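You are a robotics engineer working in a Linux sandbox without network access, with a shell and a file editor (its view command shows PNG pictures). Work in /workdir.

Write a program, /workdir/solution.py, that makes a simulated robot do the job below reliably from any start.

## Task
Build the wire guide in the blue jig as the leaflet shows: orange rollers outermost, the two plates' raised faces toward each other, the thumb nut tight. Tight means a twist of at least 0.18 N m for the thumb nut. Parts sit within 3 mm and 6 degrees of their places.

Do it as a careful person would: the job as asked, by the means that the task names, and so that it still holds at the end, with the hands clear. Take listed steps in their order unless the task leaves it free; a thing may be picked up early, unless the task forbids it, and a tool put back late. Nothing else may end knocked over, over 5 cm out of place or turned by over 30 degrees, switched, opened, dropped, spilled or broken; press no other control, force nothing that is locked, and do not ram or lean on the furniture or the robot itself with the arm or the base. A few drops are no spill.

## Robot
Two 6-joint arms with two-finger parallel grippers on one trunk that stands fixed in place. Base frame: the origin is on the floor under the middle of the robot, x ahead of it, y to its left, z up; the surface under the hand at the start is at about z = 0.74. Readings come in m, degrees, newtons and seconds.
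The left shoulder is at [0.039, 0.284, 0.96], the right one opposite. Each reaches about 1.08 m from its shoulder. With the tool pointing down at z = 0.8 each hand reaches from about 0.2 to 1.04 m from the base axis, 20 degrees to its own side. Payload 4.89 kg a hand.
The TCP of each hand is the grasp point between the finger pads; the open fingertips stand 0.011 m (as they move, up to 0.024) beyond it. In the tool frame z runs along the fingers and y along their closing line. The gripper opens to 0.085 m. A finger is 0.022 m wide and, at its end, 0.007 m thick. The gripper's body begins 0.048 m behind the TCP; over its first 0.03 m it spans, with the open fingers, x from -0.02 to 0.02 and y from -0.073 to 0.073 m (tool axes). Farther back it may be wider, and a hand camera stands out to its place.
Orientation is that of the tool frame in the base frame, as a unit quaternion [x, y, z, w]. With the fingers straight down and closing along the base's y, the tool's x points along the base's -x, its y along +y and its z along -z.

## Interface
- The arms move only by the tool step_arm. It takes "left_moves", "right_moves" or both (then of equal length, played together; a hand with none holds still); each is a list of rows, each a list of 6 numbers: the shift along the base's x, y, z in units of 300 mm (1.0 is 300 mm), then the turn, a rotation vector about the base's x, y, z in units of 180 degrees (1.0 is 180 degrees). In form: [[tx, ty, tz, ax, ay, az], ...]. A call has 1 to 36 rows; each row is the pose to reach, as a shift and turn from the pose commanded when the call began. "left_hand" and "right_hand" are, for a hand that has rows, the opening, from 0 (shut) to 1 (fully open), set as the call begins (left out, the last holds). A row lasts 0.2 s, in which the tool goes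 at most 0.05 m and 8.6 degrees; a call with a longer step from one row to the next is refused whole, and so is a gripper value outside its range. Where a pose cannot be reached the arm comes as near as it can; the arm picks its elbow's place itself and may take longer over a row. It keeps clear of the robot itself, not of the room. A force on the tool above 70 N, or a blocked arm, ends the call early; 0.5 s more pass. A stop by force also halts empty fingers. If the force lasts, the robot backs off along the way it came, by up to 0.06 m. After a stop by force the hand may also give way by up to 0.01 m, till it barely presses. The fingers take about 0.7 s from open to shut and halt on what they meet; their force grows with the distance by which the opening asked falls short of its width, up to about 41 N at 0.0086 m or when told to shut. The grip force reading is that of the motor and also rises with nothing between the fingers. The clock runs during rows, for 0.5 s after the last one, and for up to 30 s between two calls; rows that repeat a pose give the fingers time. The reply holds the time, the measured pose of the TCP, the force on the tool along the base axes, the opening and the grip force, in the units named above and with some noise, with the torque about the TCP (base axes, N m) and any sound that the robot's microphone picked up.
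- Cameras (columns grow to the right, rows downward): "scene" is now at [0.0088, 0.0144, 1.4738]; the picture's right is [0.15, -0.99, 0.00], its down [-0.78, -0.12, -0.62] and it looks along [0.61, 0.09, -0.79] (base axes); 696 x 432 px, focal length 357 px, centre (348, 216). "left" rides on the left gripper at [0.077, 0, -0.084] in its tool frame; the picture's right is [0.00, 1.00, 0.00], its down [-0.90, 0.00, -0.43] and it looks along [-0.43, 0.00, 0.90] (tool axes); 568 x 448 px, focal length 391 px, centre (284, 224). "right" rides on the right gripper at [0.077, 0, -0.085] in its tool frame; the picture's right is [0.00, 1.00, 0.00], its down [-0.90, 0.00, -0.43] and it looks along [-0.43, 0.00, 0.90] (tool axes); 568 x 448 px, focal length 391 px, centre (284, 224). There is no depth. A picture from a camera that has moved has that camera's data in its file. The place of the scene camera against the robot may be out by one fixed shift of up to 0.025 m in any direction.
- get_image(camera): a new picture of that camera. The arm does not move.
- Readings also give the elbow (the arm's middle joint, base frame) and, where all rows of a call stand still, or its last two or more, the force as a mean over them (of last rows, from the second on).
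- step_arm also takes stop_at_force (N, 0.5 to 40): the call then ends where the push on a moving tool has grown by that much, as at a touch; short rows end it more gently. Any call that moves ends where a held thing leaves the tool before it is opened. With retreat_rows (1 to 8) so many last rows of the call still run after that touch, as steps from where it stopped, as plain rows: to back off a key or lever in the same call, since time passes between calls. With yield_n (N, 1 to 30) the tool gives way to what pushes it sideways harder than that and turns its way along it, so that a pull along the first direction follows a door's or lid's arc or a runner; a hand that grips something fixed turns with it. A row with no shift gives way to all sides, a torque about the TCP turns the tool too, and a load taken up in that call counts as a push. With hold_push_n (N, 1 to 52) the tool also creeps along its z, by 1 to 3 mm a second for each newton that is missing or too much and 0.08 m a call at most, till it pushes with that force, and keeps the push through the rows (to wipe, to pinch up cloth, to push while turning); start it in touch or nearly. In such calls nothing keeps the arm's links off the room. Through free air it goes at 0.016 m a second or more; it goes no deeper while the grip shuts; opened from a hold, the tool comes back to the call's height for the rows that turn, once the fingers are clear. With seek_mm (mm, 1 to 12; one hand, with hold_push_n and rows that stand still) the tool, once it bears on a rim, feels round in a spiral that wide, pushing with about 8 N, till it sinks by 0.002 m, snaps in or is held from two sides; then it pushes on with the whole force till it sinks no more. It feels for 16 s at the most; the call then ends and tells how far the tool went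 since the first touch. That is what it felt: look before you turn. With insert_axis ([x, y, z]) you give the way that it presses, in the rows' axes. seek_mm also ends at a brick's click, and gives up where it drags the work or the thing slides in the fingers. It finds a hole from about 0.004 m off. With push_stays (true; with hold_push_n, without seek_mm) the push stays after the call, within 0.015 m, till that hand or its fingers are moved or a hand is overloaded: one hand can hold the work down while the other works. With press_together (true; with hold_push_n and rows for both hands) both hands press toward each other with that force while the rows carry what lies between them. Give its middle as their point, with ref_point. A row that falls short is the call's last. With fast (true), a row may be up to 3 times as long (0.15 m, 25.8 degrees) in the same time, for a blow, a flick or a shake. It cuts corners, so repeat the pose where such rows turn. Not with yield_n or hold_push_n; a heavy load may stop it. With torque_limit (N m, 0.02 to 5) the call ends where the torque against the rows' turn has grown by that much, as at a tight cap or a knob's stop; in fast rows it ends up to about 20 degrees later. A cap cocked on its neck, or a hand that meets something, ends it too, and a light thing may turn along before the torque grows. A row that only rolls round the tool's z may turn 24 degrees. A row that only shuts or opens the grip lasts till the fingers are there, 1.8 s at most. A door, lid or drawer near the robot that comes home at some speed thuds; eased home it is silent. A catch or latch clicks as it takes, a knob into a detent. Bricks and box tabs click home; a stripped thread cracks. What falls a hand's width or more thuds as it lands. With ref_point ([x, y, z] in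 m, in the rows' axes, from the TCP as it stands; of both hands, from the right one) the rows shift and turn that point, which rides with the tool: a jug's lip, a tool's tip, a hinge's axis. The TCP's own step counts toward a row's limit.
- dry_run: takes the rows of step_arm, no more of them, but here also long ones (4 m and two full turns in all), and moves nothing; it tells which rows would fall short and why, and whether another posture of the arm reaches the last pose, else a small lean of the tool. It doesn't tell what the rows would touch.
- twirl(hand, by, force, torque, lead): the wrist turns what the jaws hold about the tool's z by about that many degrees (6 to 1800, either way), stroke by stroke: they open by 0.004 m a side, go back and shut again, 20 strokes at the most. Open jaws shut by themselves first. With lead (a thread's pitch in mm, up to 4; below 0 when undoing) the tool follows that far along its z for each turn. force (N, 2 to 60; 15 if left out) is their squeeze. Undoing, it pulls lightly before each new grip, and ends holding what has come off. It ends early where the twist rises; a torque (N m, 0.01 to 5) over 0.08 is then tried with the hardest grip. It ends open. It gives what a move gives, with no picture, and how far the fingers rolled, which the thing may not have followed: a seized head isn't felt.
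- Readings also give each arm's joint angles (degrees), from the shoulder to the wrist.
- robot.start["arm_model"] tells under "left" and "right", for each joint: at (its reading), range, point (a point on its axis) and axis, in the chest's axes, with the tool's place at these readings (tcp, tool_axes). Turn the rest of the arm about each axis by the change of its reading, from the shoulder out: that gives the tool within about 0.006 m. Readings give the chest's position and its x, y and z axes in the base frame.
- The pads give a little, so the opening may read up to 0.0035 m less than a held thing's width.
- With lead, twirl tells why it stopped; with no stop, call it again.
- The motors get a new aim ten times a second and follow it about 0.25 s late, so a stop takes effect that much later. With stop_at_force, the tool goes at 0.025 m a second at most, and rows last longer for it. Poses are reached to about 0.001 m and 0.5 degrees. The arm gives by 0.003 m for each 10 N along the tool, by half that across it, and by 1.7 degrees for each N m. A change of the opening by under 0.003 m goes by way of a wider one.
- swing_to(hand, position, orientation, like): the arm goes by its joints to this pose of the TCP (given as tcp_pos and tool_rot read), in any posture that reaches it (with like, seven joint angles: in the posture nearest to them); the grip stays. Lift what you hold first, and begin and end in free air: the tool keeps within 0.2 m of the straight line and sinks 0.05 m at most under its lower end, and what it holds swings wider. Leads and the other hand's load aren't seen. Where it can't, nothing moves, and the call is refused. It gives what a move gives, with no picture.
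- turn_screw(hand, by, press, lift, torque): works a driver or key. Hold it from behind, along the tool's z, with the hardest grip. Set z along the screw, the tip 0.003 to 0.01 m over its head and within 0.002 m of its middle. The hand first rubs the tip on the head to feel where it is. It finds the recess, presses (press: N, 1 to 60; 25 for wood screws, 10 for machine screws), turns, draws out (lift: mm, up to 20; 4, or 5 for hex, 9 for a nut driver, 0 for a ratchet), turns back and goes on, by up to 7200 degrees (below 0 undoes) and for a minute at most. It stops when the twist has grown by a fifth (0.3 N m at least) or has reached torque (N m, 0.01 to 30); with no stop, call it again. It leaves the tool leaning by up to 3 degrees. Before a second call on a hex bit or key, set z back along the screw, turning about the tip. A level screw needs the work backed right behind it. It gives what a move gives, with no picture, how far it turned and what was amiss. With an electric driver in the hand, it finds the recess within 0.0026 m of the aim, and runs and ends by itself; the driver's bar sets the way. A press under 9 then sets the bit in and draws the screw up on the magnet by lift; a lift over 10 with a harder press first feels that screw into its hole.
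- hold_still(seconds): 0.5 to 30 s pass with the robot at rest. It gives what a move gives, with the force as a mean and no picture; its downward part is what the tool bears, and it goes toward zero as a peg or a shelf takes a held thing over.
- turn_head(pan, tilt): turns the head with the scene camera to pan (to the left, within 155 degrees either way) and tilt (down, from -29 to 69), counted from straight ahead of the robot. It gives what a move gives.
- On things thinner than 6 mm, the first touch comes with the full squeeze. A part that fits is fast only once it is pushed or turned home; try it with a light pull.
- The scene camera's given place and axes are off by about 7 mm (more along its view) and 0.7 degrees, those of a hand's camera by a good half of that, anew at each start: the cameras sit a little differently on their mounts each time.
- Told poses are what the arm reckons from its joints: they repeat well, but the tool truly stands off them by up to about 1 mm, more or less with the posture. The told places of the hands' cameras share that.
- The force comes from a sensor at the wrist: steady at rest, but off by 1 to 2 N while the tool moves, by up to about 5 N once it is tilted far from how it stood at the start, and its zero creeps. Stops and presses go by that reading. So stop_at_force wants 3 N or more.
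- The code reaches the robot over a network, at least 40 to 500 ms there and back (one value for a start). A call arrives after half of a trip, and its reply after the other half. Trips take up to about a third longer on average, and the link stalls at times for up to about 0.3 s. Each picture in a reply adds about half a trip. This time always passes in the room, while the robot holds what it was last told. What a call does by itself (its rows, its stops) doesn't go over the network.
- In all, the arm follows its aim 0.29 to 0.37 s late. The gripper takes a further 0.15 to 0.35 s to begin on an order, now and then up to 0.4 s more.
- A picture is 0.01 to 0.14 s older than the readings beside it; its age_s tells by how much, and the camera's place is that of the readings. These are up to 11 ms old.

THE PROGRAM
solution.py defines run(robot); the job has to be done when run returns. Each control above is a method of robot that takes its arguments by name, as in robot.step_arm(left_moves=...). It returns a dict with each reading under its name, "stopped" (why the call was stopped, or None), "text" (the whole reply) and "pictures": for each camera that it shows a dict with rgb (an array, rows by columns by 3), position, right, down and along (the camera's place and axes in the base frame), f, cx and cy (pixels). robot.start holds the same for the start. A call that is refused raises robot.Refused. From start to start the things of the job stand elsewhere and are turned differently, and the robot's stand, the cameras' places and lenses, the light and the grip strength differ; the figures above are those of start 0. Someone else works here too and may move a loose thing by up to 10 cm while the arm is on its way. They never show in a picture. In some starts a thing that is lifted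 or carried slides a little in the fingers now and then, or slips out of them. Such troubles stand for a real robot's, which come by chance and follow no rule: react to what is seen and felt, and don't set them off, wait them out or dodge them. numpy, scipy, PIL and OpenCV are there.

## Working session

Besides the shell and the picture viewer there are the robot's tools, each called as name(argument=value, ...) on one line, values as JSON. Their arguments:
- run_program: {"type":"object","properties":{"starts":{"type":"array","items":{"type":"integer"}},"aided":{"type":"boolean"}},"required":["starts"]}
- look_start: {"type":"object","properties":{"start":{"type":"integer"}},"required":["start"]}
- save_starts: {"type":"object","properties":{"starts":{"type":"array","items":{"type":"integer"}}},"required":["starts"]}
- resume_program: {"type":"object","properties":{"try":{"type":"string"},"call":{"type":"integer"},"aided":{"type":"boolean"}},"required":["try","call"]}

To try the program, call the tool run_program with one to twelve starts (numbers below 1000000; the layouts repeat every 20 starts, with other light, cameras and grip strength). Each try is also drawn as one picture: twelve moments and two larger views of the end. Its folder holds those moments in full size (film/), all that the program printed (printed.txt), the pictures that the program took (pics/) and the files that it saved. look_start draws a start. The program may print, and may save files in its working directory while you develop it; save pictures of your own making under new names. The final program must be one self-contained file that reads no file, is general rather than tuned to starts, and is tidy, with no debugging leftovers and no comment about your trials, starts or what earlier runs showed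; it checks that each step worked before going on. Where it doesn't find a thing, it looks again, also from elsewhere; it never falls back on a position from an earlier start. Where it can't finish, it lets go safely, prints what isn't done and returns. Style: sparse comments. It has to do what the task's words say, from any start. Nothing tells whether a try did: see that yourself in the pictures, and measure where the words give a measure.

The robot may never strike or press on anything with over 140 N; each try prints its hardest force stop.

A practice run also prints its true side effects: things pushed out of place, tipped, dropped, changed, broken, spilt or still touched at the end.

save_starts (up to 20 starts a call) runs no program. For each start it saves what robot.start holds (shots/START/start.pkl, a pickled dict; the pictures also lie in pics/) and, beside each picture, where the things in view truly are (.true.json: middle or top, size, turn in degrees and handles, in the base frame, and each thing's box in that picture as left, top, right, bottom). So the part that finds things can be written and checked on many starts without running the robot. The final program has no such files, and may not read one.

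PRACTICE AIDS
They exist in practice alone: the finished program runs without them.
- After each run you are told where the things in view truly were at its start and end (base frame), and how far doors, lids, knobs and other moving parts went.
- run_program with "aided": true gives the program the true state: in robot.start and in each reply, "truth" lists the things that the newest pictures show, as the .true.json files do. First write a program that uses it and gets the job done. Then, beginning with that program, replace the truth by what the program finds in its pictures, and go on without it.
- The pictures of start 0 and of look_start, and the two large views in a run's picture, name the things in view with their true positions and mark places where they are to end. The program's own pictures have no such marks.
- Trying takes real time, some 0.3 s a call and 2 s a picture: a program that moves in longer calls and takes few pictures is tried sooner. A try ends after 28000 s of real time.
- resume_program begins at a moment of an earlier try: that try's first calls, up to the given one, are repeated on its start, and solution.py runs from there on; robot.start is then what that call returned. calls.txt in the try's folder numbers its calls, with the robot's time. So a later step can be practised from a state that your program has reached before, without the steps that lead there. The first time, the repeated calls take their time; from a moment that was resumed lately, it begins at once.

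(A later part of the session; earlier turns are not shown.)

View /workdir/tmp/a.png

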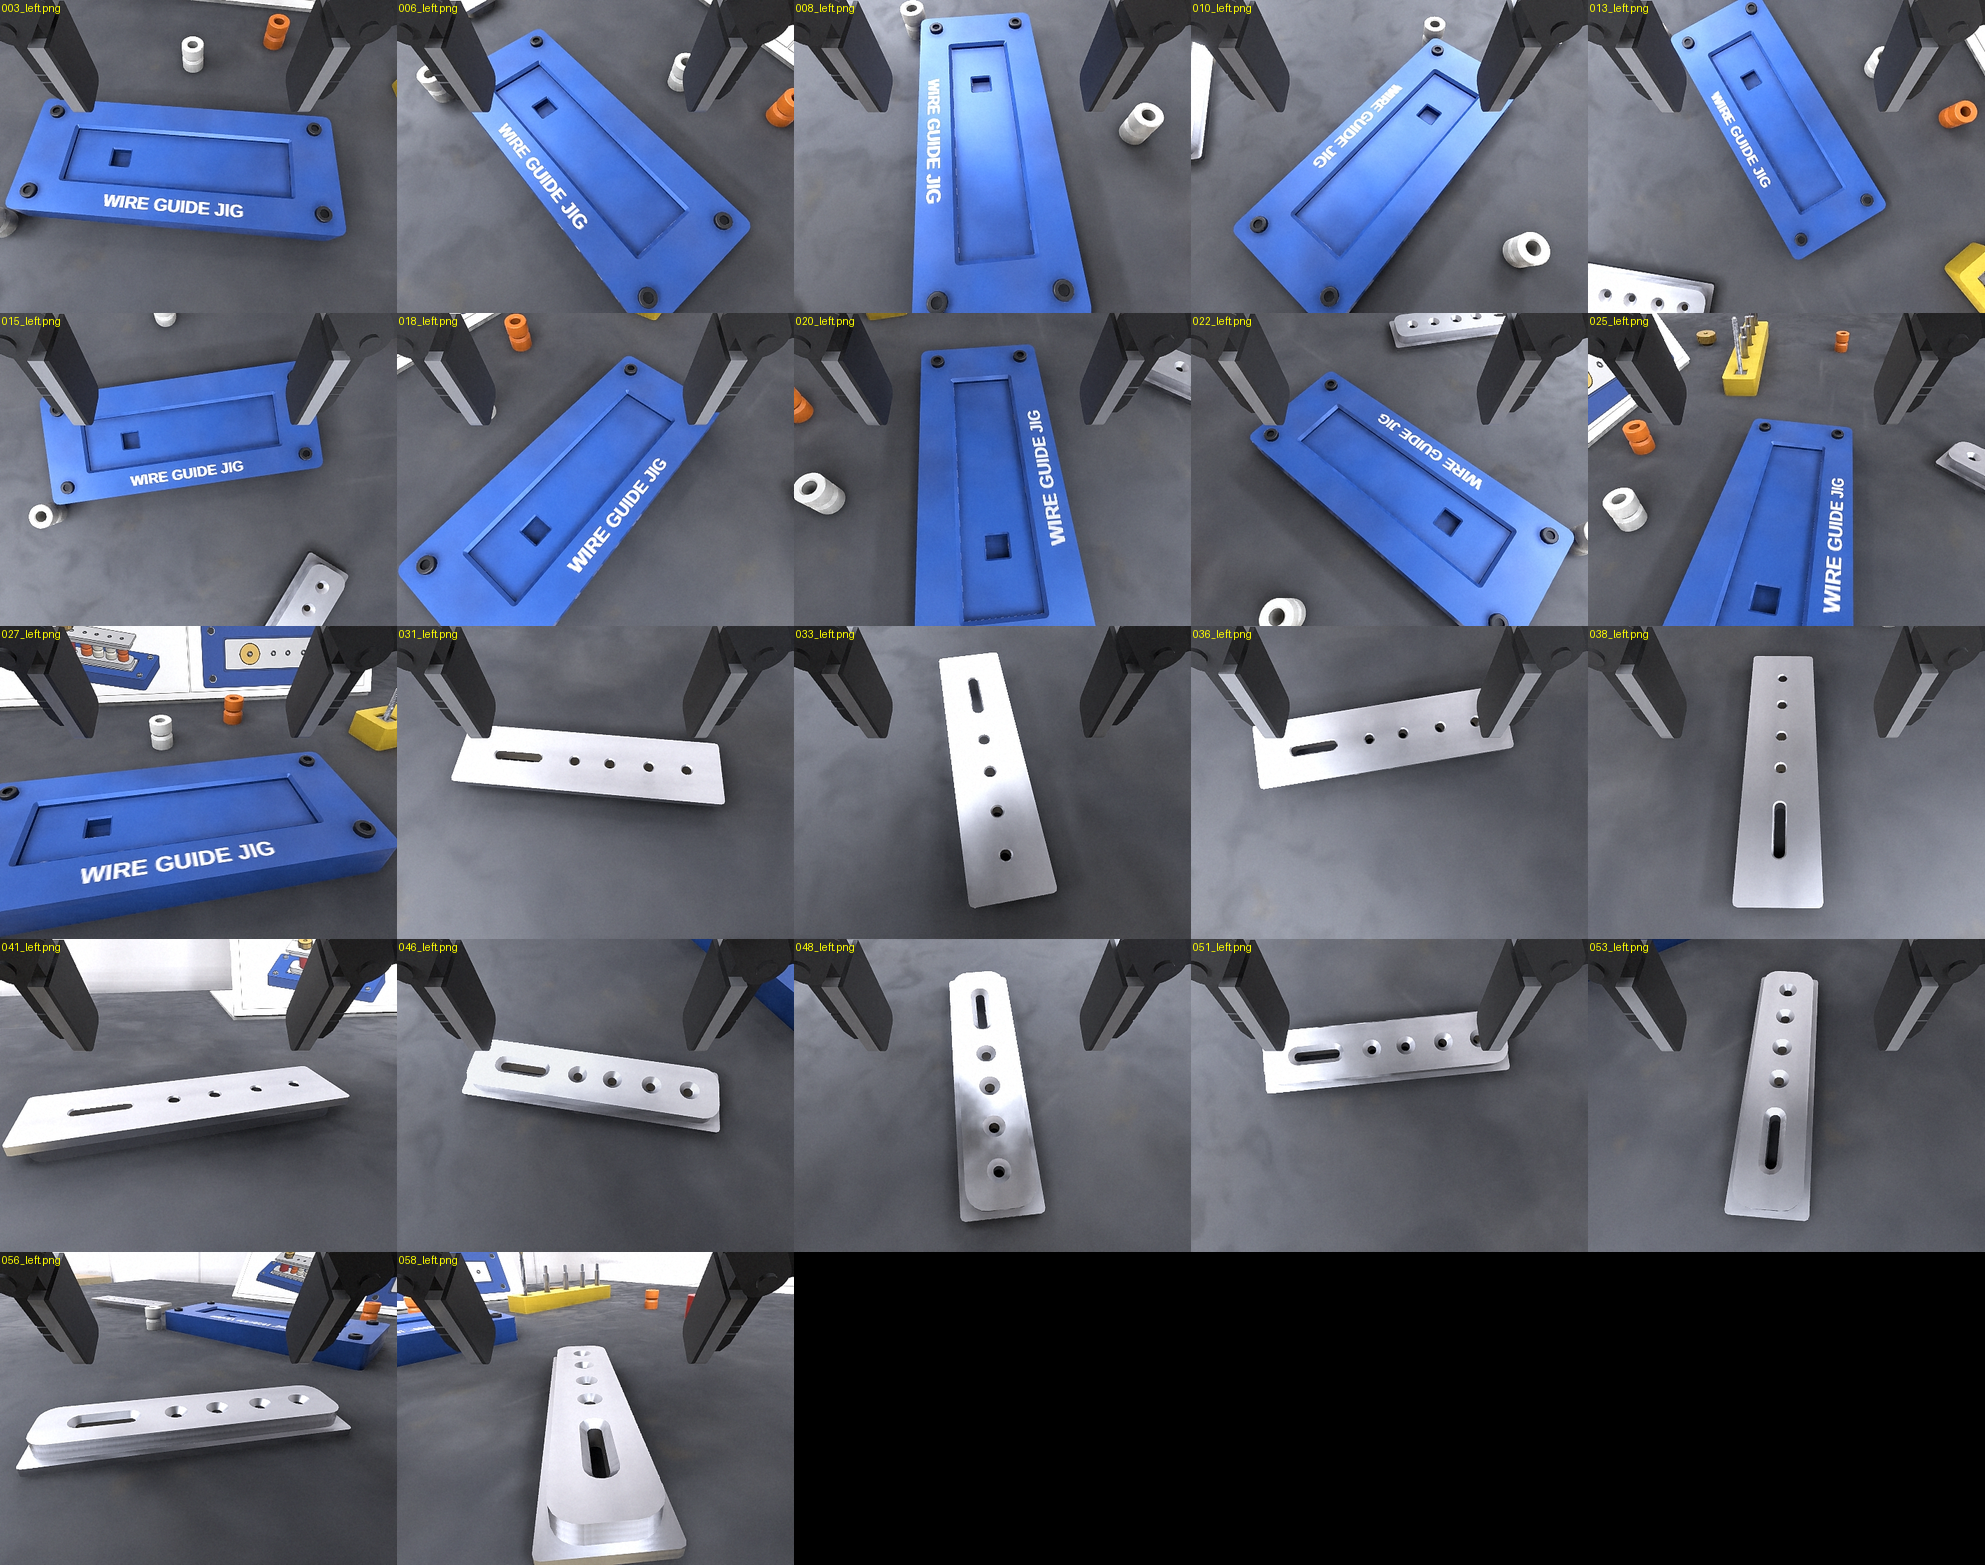

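View /workdir/tmp/b.png

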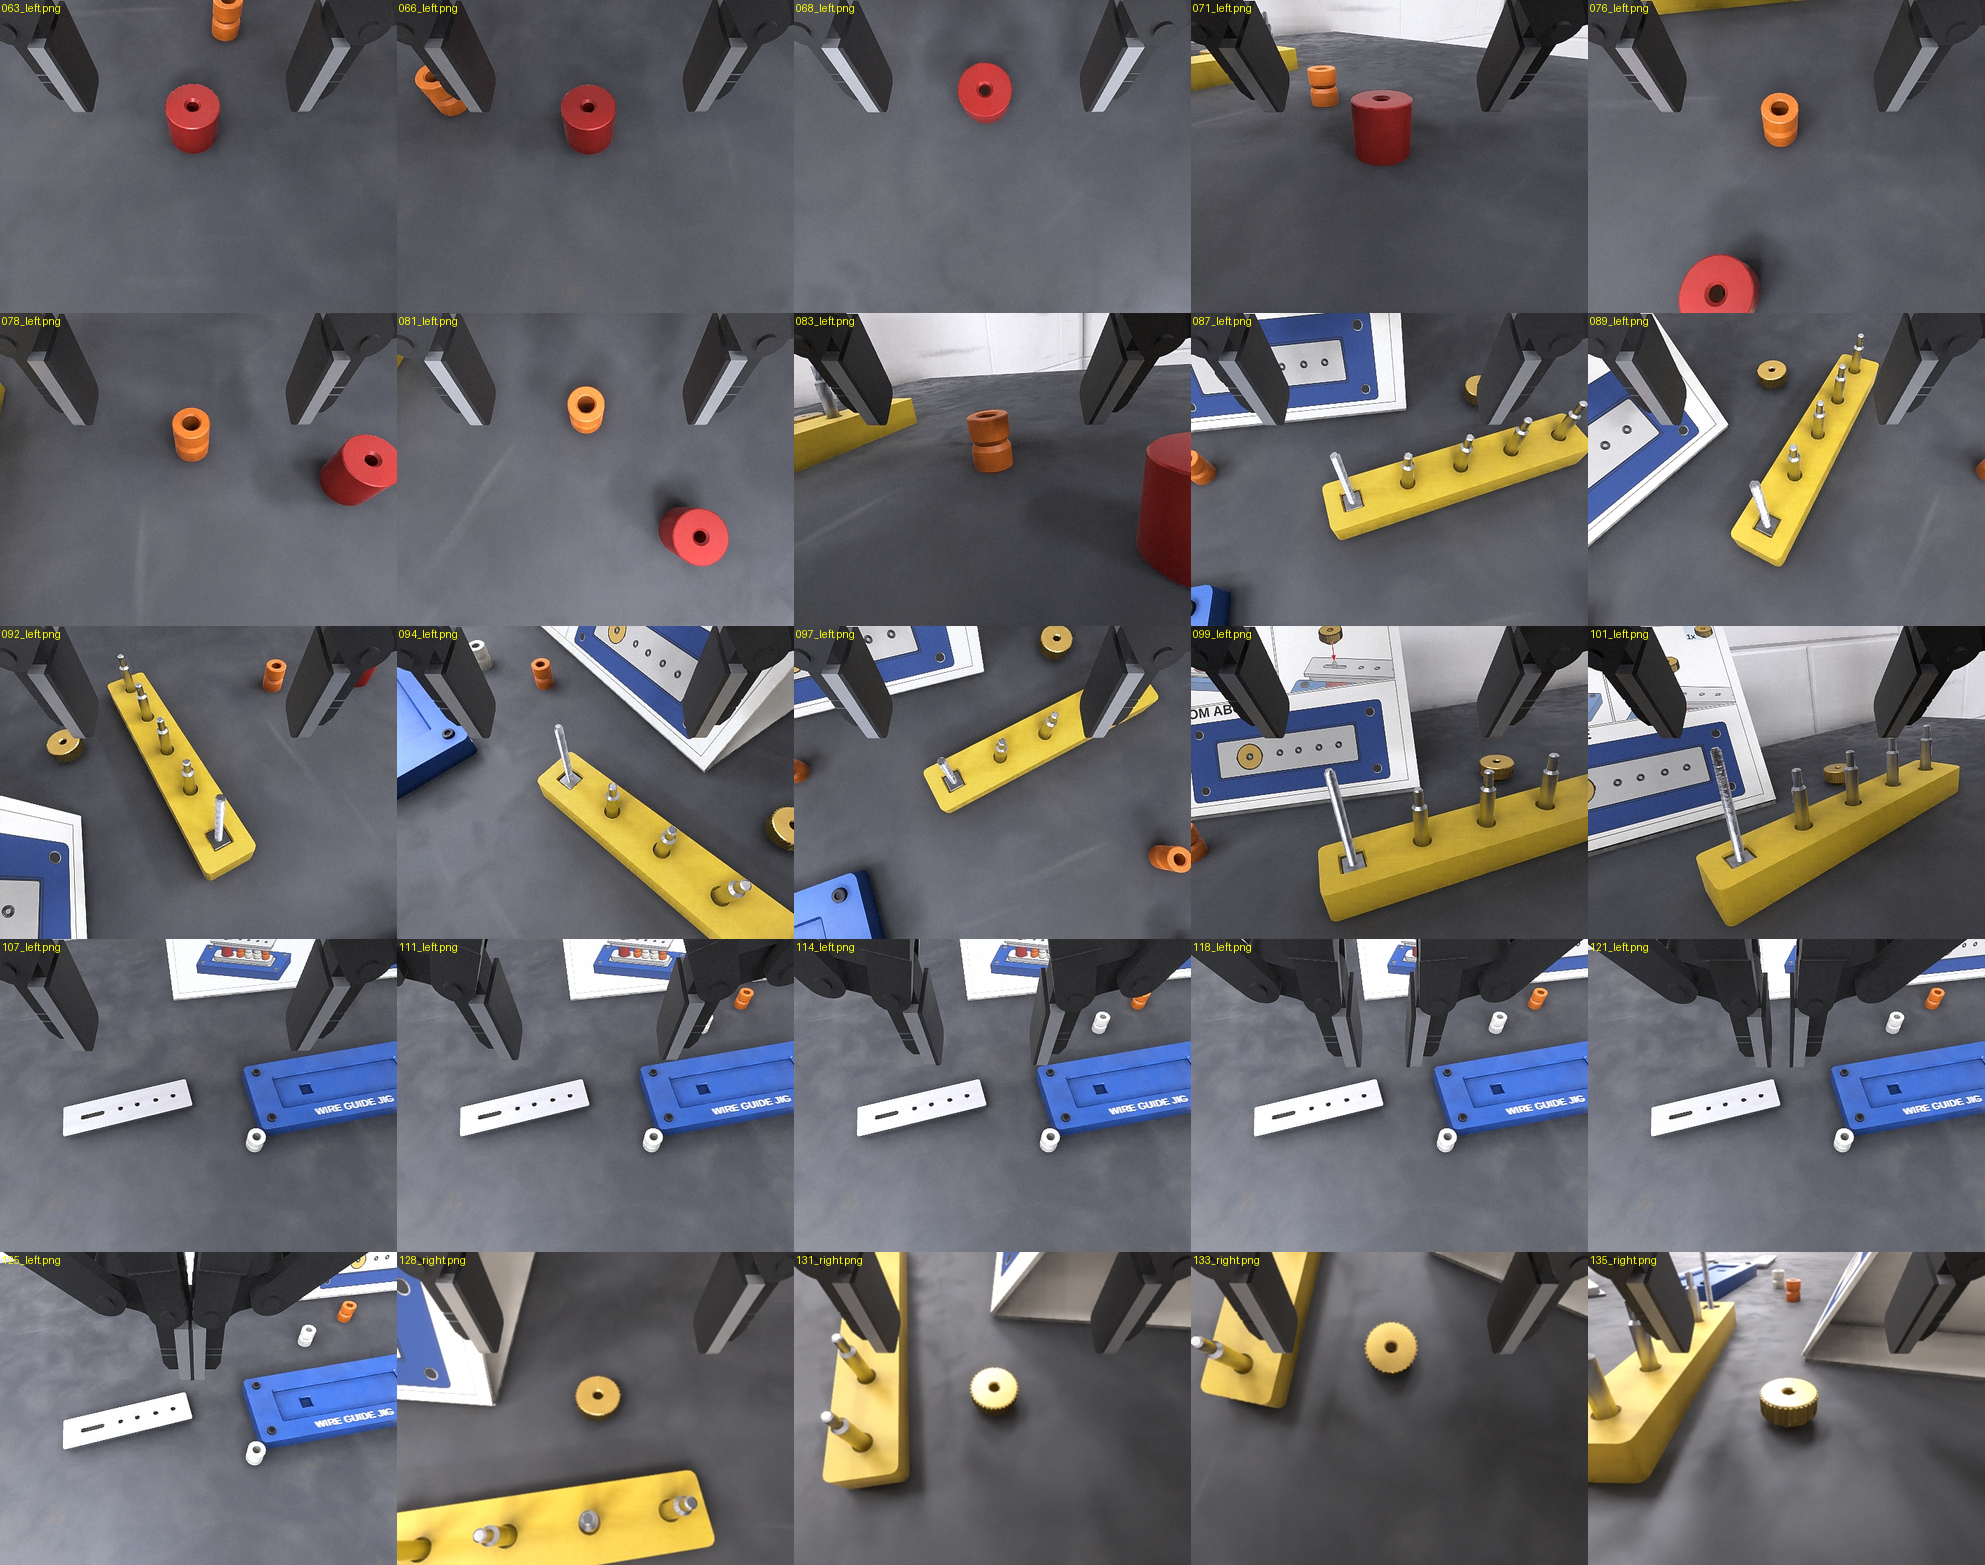

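```bash
cd /workdir; cat > dev/rect.py <<'EOF'
import pickle, numpy as np, cv2
from PIL import Image, ImageDraw
def proj(p,P):
    d=P-p['position']; z=d@p['along']
    return np.stack([p['cx']-0.5+p['f']*(d@p['right'])/z, p['cy']-0.5+p['f']*(d@p['down'])/z],-1)
def rect(p,c,yaw,z,w,h,s=5):
    a=np.radians(yaw); ex=np.array([np.cos(a),np.sin(a),0]); ey=np.array([-np.sin(a),np.cos(a),0])
    X,Y=np.meshgrid((np.arange(w*s)-w*s/2+.5)/s/1000,-(np.arange(h*s)-h*s/2+.5)/s/1000)
    P=np.array([*c,z])+X[...,None]*ex+Y[...,None]*ey
    uv=proj(p,P).astype(np.float32)
    im=Image.fromarray(cv2.remap(p['rgb'],uv[...,0],uv[...,1],cv2.INTER_CUBIC))
    d=ImageDraw.Draw(im)
    for x in range(-w//20*10,w//2+1,10):
        d.line([(w*s/2+x*s,0),(w*s/2+x*s,10)],fill=(255,255,0)); d.text((w*s/2+x*s+2,8),str(x),fill=(255,255,0))
    for y in range(-h//20*10,h//2+1,10):
        d.line([(0,h*s/2-y*s),(10,h*s/2-y*s)],fill=(255,255,0)); d.text((12,h*s/2-y*s-5),str(y),fill=(255,255,0))
    return im
def stack(ims,out,cols=1):
    w=max(i.width for i in ims);h=max(i.height for i in ims)
    W=Image.new('RGB',(w*cols,h*((len(ims)+cols-1)//cols)))
    for k,i in enumerate(ims): W.paste(i,((k%cols)*w,(k//cols)*h))
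    W.save(out)
EOF
cat > tmp/t.py <<'EOF'
import sys; sys.path.insert(0,'dev')
from rect import *
D=pickle.load(open('runs/003_start0/data0.pkl','rb'))
for i,(t,r,p) in enumerate(D): print(i,t,r['left_tcp_pos'],r['left_opening'],r['left_joint angles'], r['stopped'])
stack([rect(D[i][2],(0.661,0.12),-90,0.76,240,120) for i in (0,4,7)],'tmp/a.png')
stack([rect(D[i][2],(0.68,0.378),-86,0.752,170,60,6) for i in (11,12,14)]+[rect(D[i][2],(0.48,0.072),-39,0.752,170,60,6) for i in (16,17,19)],'tmp/b.png',2)
EOF
python3 tmp/t.py
```

```text
0 jig [0.6607, 0.1198, 0.8392] 0.0853 [15.0, 34.4, 0.0, 91.3, 125.6, 90.0, 19.9] None
1 jig [0.6608, 0.1199, 0.83] 0.0853 [15.0, 35.2, 0.0, 91.7, 126.7, 89.9, 64.9] None
2 jig [0.6609, 0.1199, 0.8195] 0.0853 [15.0, 36.0, 0.0, 92.0, 127.9, 89.8, 99.9] None
3 jig [0.6608, 0.1202, 0.8399] 0.0853 [15.0, 34.4, 0.0, 91.3, 125.6, 90.0, 144.9] None
4 jig [0.6607, 0.1198, 0.8698] 0.0853 [8.3, 33.4, 0.0, 88.1, 114.0, 71.5, 66.9] None
5 jig [0.6611, 0.12, 0.8593] 0.0853 [14.0, 44.9, 0.0, 66.0, 86.1, 87.3, 5.4] None
6 jig [0.661, 0.1198, 0.8301] 0.0853 [15.0, 35.2, 0.0, 91.6, 126.6, 89.9, -35.0] None
7 jig [0.661, 0.1197, 0.8196] 0.0853 [15.1, 36.1, 0.0, 91.9, 127.7, 90.1, -80.2] None
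8 jig [0.661, 0.1197, 0.8397] 0.0853 [15.0, 34.4, 0.0, 91.3, 125.6, 89.9, -125.2] None
9 jig [0.6611, 0.1202, 0.8403] 0.0853 [8.0, 31.7, 0.0, 100.8, 138.8, 70.8, -71.2] None
10 jig [0.6607, 0.1199, 0.8197] 0.0853 [15.9, 33.8, 0.0, 110.2, 169.0, 92.5, 5.4] None
11 plate_down [0.6797, 0.3778, 0.7995] 0.0853 [-8.6, 32.6, 0.0, 102.3, 134.8, 89.8, 1.3] None
12 plate_down [0.6801, 0.3778, 0.7901] 0.0853 [-8.6, 33.5, 0.0, 102.6, 136.2, 89.9, 76.2] None
13 plate_down [0.6801, 0.3776, 0.7997] 0.0853 [-7.0, 40.3, 0.0, 84.5, 105.3, 94.0, -11.3] None
14 plate_down [0.6797, 0.3777, 0.7899] 0.0853 [-8.5, 33.5, 0.0, 102.5, 136.0, 90.0, -93.5] None
15 plate_down [0.6797, 0.3777, 0.7895] 0.0853 [-14.0, 36.1, 0.0, 124.6, 193.5, 76.4, -20.1] None
16 plate_up [0.4798, 0.0721, 0.8004] 0.0853 [25.5, 25.0, 0.0, 115.7, 140.8, 90.2, 85.6] None
17 plate_up [0.4804, 0.0714, 0.7899] 0.0853 [25.5, 26.3, 0.0, 115.6, 141.8, 90.1, 160.4] None
18 plate_up [0.4798, 0.0716, 0.7997] 0.0853 [17.3, 26.3, 0.0, 112.9, 129.6, 72.3, 60.8] None
19 plate_up [0.4799, 0.0716, 0.7899] 0.0853 [25.4, 26.2, 0.0, 115.9, 142.2, 89.8, -9.5] None
20 plate_up [0.4799, 0.0715, 0.79] 0.0853 [39.9, 32.7, 0.0, 117.8, 157.5, 124.3, 77.6] None
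21 plate_up [0.4798, 0.0717, 0.7797] 0.0853 [18.6, 34.3, 0.0, 136.9, 203.7, 75.2, -21.9] None
22 spacer [0.5519, -0.1728, 0.7849] 0.0853 [40.3, 49.9, 0.0, 72.0, 122.0, 90.1, 40.1] None
23 spacer [0.5518, -0.1729, 0.7851] 0.0853 [40.3, 49.9, 0.0, 72.0, 122.0, 89.8, -49.9] None
24 spacer [0.5515, -0.1733, 0.7848] 0.0853 [41.0, 66.1, 0.0, 36.7, 77.9, 91.9, -3.6] None
25 spacer [0.5518, -0.1733, 0.7749] 0.0853 [39.3, 48.5, 0.0, 97.8, 181.4, 86.7, -4.6] None
26 roller [0.6312, -0.1945, 0.7851] 0.0853 [38.0, 59.3, 0.0, 53.2, 112.7, 90.1, 38.0] None
27 roller [0.6312, -0.1946, 0.7852] 0.0853 [37.9, 59.3, 0.0, 53.3, 112.7, 89.8, -52.2] None
28 roller [0.6296, -0.1931, 0.7847] 0.0853 [38.9, 81.8, 0.0, 4.5, 67.4, 93.6, -15.4] None
29 roller [0.6293, -0.1925, 0.7746] 0.0853 [36.8, 55.1, 0.0, 86.8, 182.3, 86.2, -15.8] None
30 stand [0.7433, -0.0884, 0.8497] 0.0853 [28.8, 55.8, 0.0, 51.4, 111.5, 94.2, 19.0] None
31 stand [0.7435, -0.0888, 0.8492] 0.0853 [27.6, 54.5, 0.0, 54.5, 115.0, 90.0, -26.8] None
32 stand [0.7433, -0.0887, 0.8494] 0.0853 [26.2, 55.4, 0.0, 51.9, 110.6, 85.2, -83.1] None
33 stand [0.7433, -0.0886, 0.8491] 0.0853 [29.2, 59.7, 0.0, 42.4, 100.8, 95.6, 79.8] None
34 stand [0.7432, -0.0886, 0.8595] 0.0853 [26.9, 76.9, 0.0, 3.9, 66.8, 87.5, 6.7] None
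35 stand [0.7432, -0.0886, 0.8395] 0.0853 [33.3, 52.2, 0.0, 74.6, 156.9, 110.3, 18.7] None
36 stand [0.7279, -0.0883, 0.8294] 0.0853 [30.8, 52.0, 0.0, 86.6, 183.5, 99.3, -1.9] None
37 hand [0.5979, 0.3011, 0.9496] 0.0853 [-0.8, 10.1, 0.0, 110.3, 126.1, 91.7, -10.7] None
38 hand [0.5979, 0.3011, 0.9496] 0.0645 [-0.8, 10.1, 0.0, 110.3, 126.1, 91.7, -10.7] None
39 hand [0.5979, 0.3011, 0.9496] 0.0424 [-0.8, 10.1, 0.0, 110.3, 126.1, 91.7, -10.7] None
40 hand [0.5979, 0.3011, 0.9496] 0.0213 [-0.8, 10.1, 0.0, 110.3, 126.1, 91.7, -10.7] None
41 hand [0.5979, 0.3011, 0.9496] 0.0089 [-0.8, 10.1, 0.0, 110.3, 126.1, 91.7, -10.7] None
42 hand [0.5979, 0.3011, 0.9496] 0.0 [-0.8, 10.1, 0.0, 110.3, 126.1, 91.7, -10.7] None
43 nut [0.5984, 0.3014, 0.9494] 0.0 [-0.9, 10.1, 0.0, 110.3, 126.1, 91.7, -10.7] None
44 nut [0.5983, 0.3014, 0.9494] 0.0 [-0.9, 10.1, 0.0, 110.3, 126.1, 91.7, -10.7] None
45 nut [0.5983, 0.3014, 0.9494] 0.0 [-0.9, 10.1, 0.0, 110.3, 126.1, 91.7, -10.7] None
46 nut [0.5984, 0.301, 0.9495] 0.0 [-0.8, 10.1, 0.0, 110.2, 126.1, 91.7, -10.7] None
```

View /workdir/tmp/a.png

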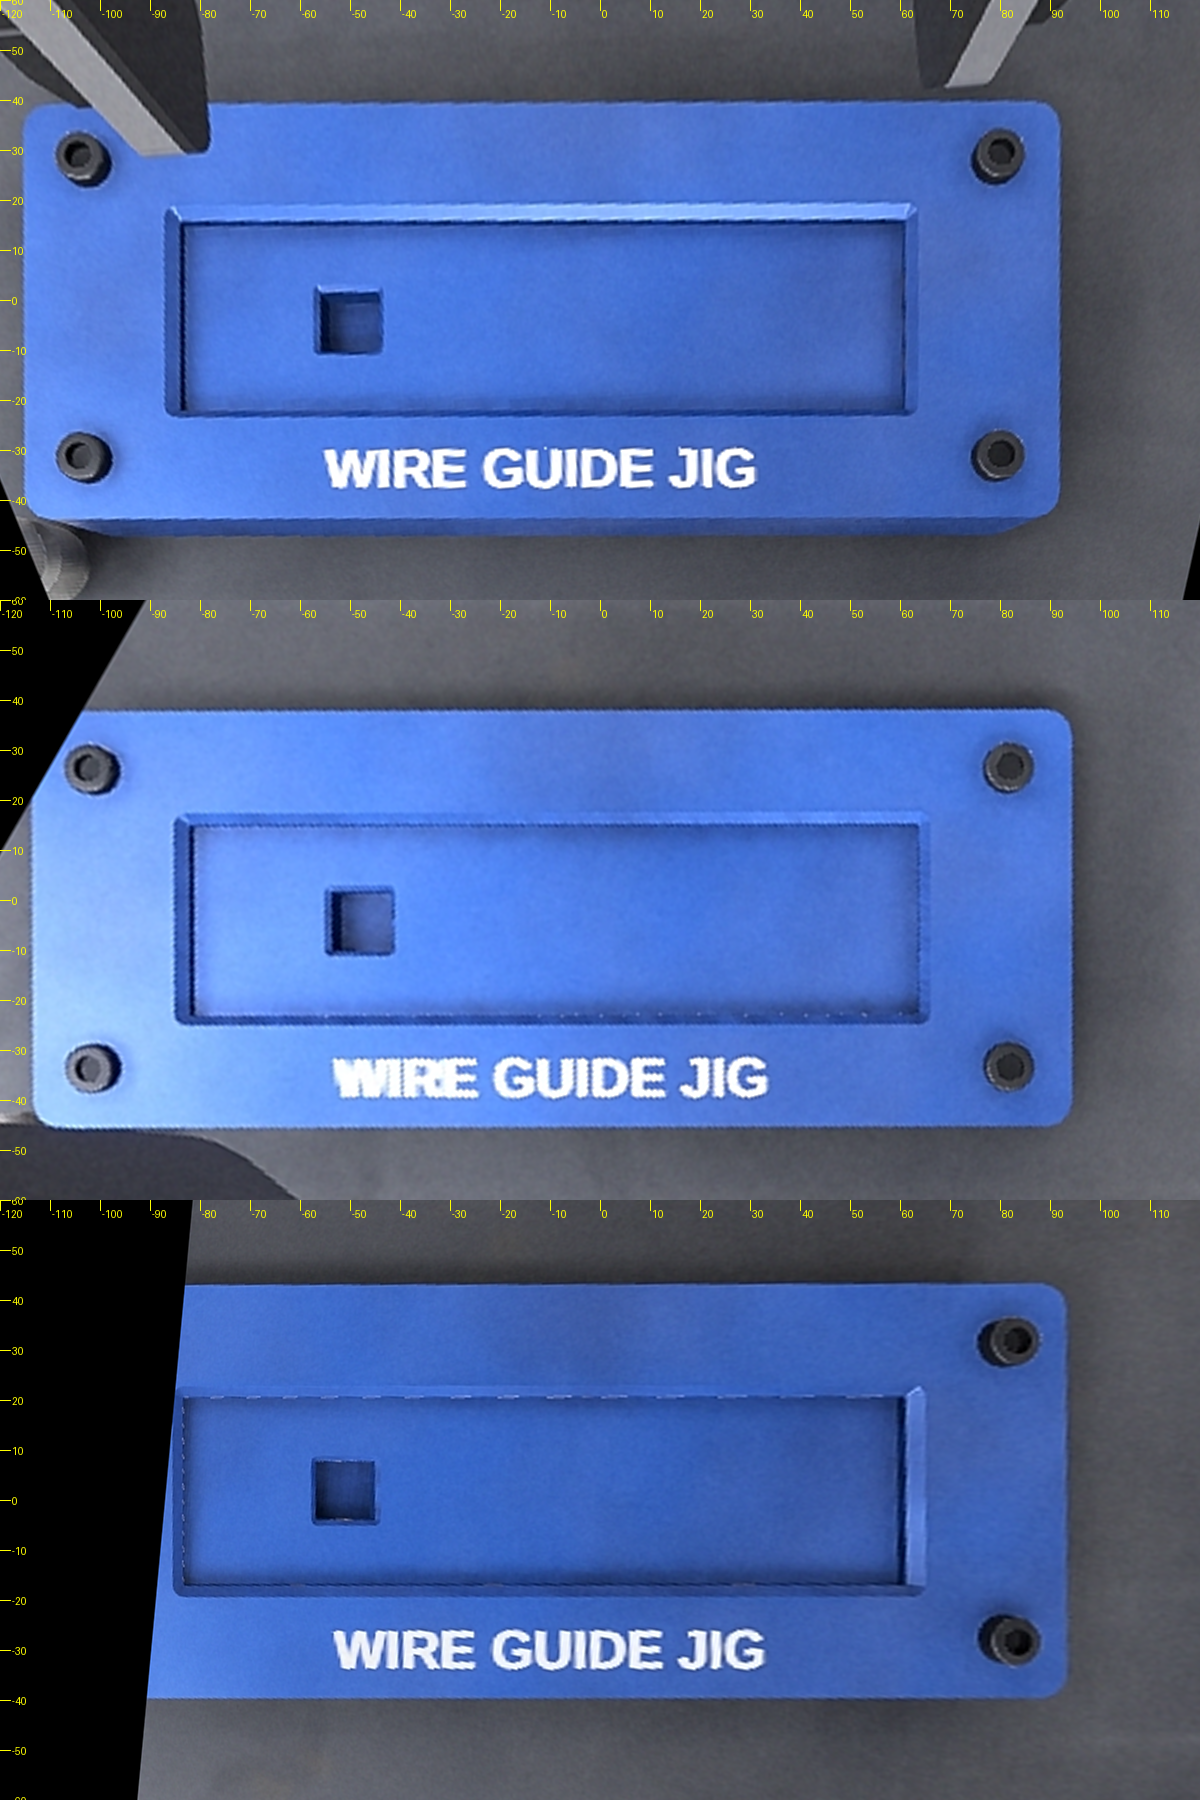

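View /workdir/tmp/b.png

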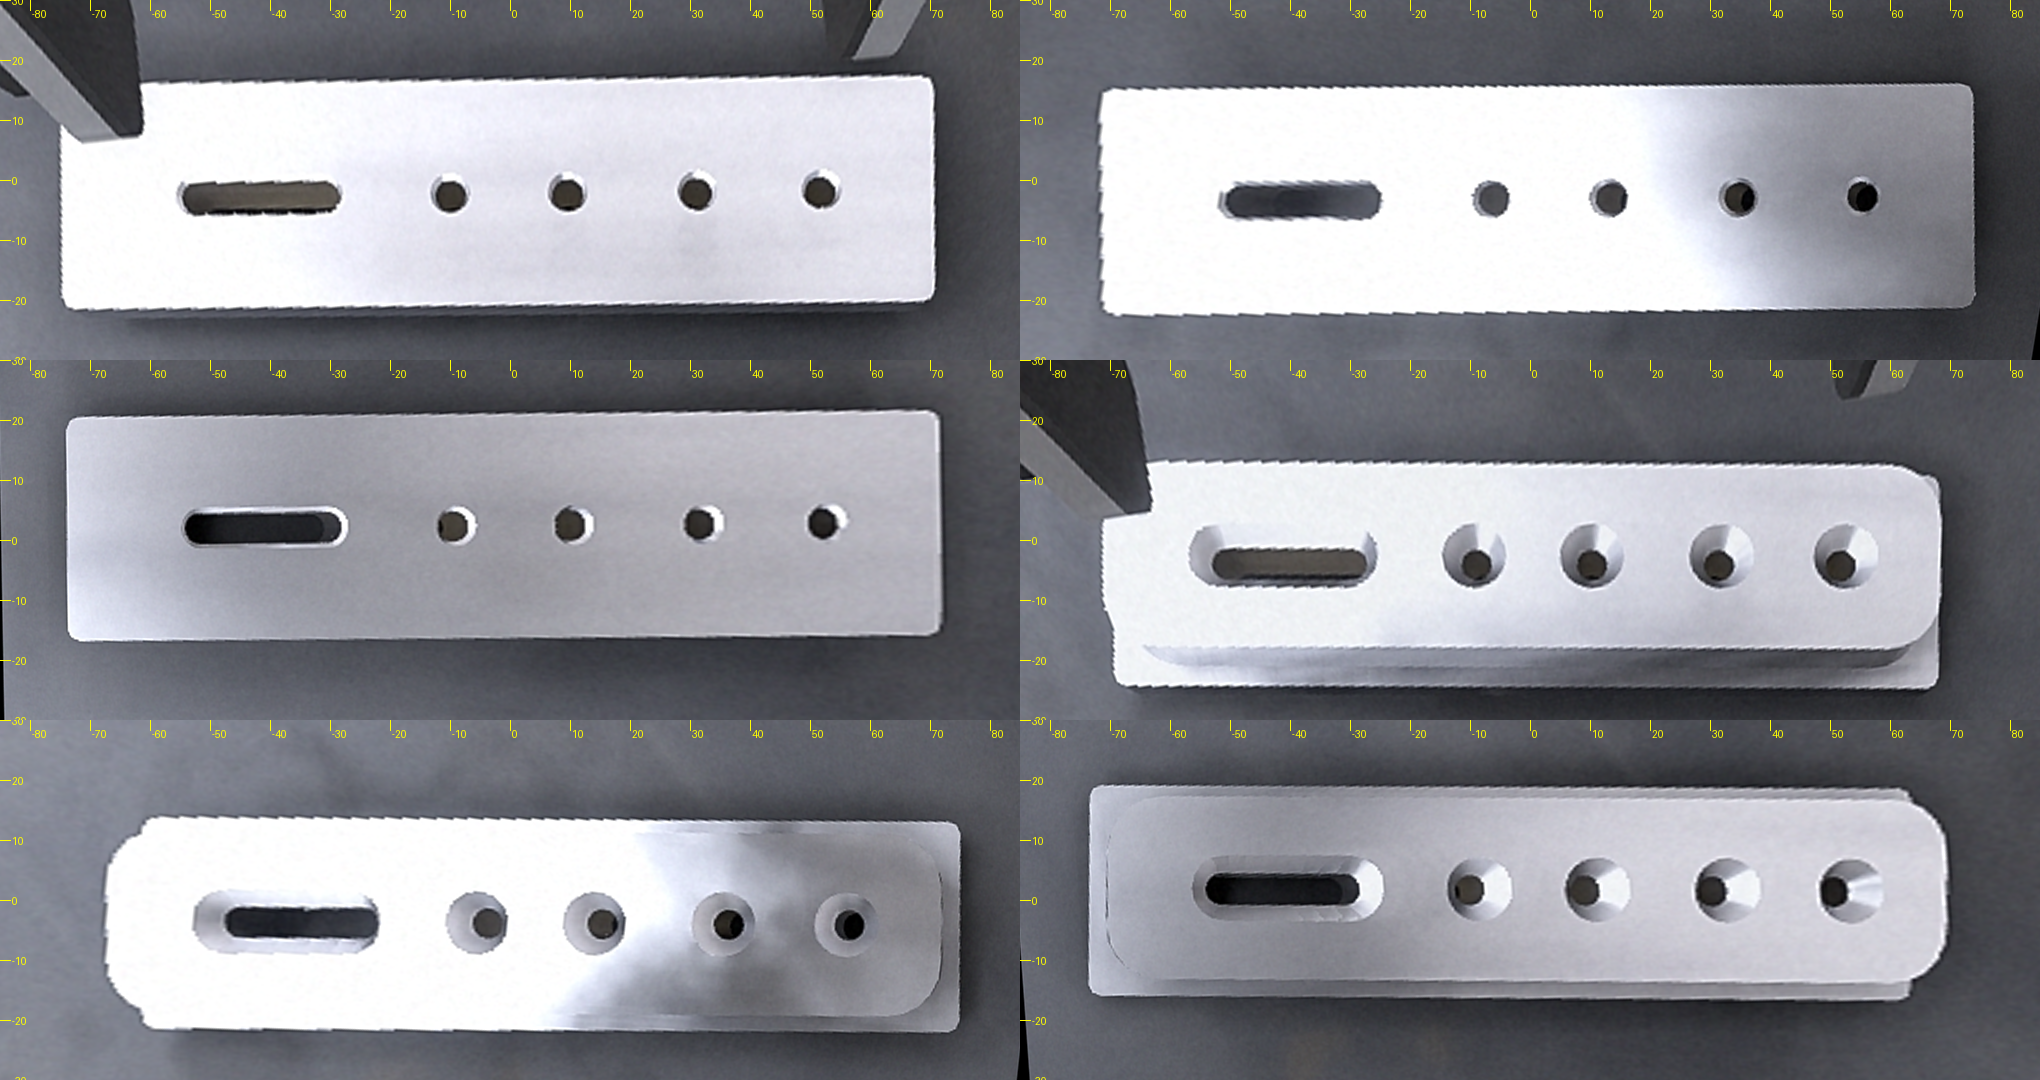

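```bash
cd /workdir; cat > dev/geo.py <<'EOF'
import numpy as np
import cv2
from scipy.spatial.transform import Rotation as Rot

MM = 0.001


def pose(xyz=(0, 0, 0), rot=None):
    T = np.eye(4)
    T[:3, 3] = xyz
    if rot is not None:
        T[:3, :3] = rot
    return T


def turn(axis, degrees):
    return Rot.from_euler(axis, degrees, degrees=True).as_matrix()


def flat(x, y, z, yaw=0.0):
    return pose((x, y, z), turn('z', yaw))


def twist(v):
    """Pose from a shift in mm and a rotation vector in degrees."""
    return pose(np.asarray(v[:3]) * MM, Rot.from_rotvec(np.radians(v[3:])).as_matrix())


def apply(T, P):
    return np.asarray(P) @ T[:3, :3].T + T[:3, 3]


def inv(T):
    return pose(-T[:3, :3].T @ T[:3, 3], T[:3, :3].T)


def yaw_of(T):
    return np.degrees(np.arctan2(T[1, 0], T[0, 0]))


def wrap(degrees):
    return (degrees + 180) % 360 - 180


class Shape:
    """A rectangle (half sides `core`) grown by a radius that varies with z; all in mm."""

    def __init__(self, profile, at=(0, 0), core=(0, 0), cut=False, rims=None):
        self.z, self.r = np.array(profile, float).T * MM
        self.at, self.core, self.cut = np.array(at) * MM, np.array(core) * MM, cut
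        self.rims = range(len(profile)) if rims is None else rims

    def holds(self, P, margin):
        d = np.maximum(np.abs(P[..., :2] - self.at) - self.core, 0)
        z = P[..., 2]
        return ((np.hypot(d[..., 0], d[..., 1]) < np.interp(z, self.z, self.r) + margin)
                & (z > self.z[0] - margin) & (z < self.z[-1] + margin))

    def rim(self, k):
        """Points, tangents and outward normals round the k-th level."""
        r, P, N = self.r[k], [], []
        count = int(np.clip(self.r[k] / (0.6 * MM), 2, 10)) if not self.core.any() else 3
        for q, (sx, sy) in enumerate([(1, 1), (-1, 1), (-1, -1), (1, -1)]):
            a = (q + (np.arange(count) + 0.5) / count) * np.pi / 2
            n = np.c_[np.cos(a), np.sin(a)]
            corner = self.core * (sx, sy)
            P.append(corner + r * n)
            N.append(n)
            side = self.core * (-sy, sx) - corner
            steps = int(round(np.abs(side).sum() / (2.5 * MM)))
            if steps:
                out = np.array([np.cos((q + 1) * np.pi / 2), np.sin((q + 1) * np.pi / 2)])
                P.append(corner + r * out + side * ((np.arange(steps) + 0.5) / steps)[:, None])
                N.append(np.tile(out, (steps, 1)))
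        P, N = np.vstack(P) + self.at, np.vstack(N)
        return np.c_[P, np.full(len(P), self.z[k])], np.c_[-N[:, 1], N[:, 0], np.zeros(len(N))]

    def flanks(self, eye):
        """The outline of the round walls as seen from eye."""
        P = [np.zeros((0, 3))]
        d = eye[:2] - self.at
        for k in range(len(self.z) - 1):
            r, steps = self.r[k], int((self.z[k + 1] - self.z[k]) / (1.2 * MM))
            if self.cut or self.core.any() or r != self.r[k + 1] or steps < 2 or np.hypot(*d) < 1.5 * r:
                continue
            z = np.linspace(self.z[k], self.z[k + 1], steps + 2)[1:-1]
            for sign in (-1, 1):
                a = np.arctan2(d[1], d[0]) + sign * np.arccos(r / np.hypot(*d))
                P.append(np.c_[np.tile(self.at + r * np.array([np.cos(a), np.sin(a)]), (steps, 1)), z])
        P = np.vstack(P)
        return P, np.tile([0.0, 0.0, 1.0], (len(P), 1))


class Model:
    def __init__(self, *shapes):
        self.shapes = shapes
        rims = [s.rim(k) for s in shapes for k in s.rims]
        self.points = np.vstack([r[0] for r in rims] + [np.zeros((0, 3))])
        self.tangents = np.vstack([r[1] for r in rims] + [np.zeros((0, 3))])

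    def holds(self, P, margin=-0.1 * MM):
        inside = np.zeros(P.shape[:-1], bool)
        for s in self.shapes:
            if s.cut:
                inside &= ~s.holds(P, -margin)
            else:
                inside |= s.holds(P, margin)
        return inside

    def edges(self, eye):
        sides = [s.flanks(eye) for s in self.shapes]
        return np.vstack([self.points] + [s[0] for s in sides]), np.vstack([self.tangents] + [s[1] for s in sides])


RAY = np.r_[np.arange(0.3, 4, 0.4), np.arange(4, 30, 1.0), np.arange(30, 90, 2.0)] * MM


def hidden(P, eye, model, T, margin=-0.1 * MM):
    d = eye - P
    d /= np.linalg.norm(d, axis=1, keepdims=True)
    return model.holds(apply(inv(T), P[:, None] + d[:, None] * RAY[:, None]), margin).any(axis=1)
EOF
cat > tmp/t.py <<'EOF'
import sys; sys.path.insert(0,'dev')
from rect import *
D=pickle.load(open('runs/003_start0/data0.pkl','rb'))
ims=[]
for i,box in [(25,(230,190,370,330)),(29,(220,210,340,330)),(36,(230,140,450,340)),(46,(220,170,350,300)),(21,(200,0,420,220)),(10,(300,60,520,220))]:
    im=Image.fromarray(D[i][2]['rgb']).crop(box).rotate(180); k=640/im.width
    ims.append(im.resize((640,int(im.height*k)),Image.BICUBIC))
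stack(ims,'tmp/a.png',3)
EOF
python3 tmp/t.py
```

```text
(no output)
```

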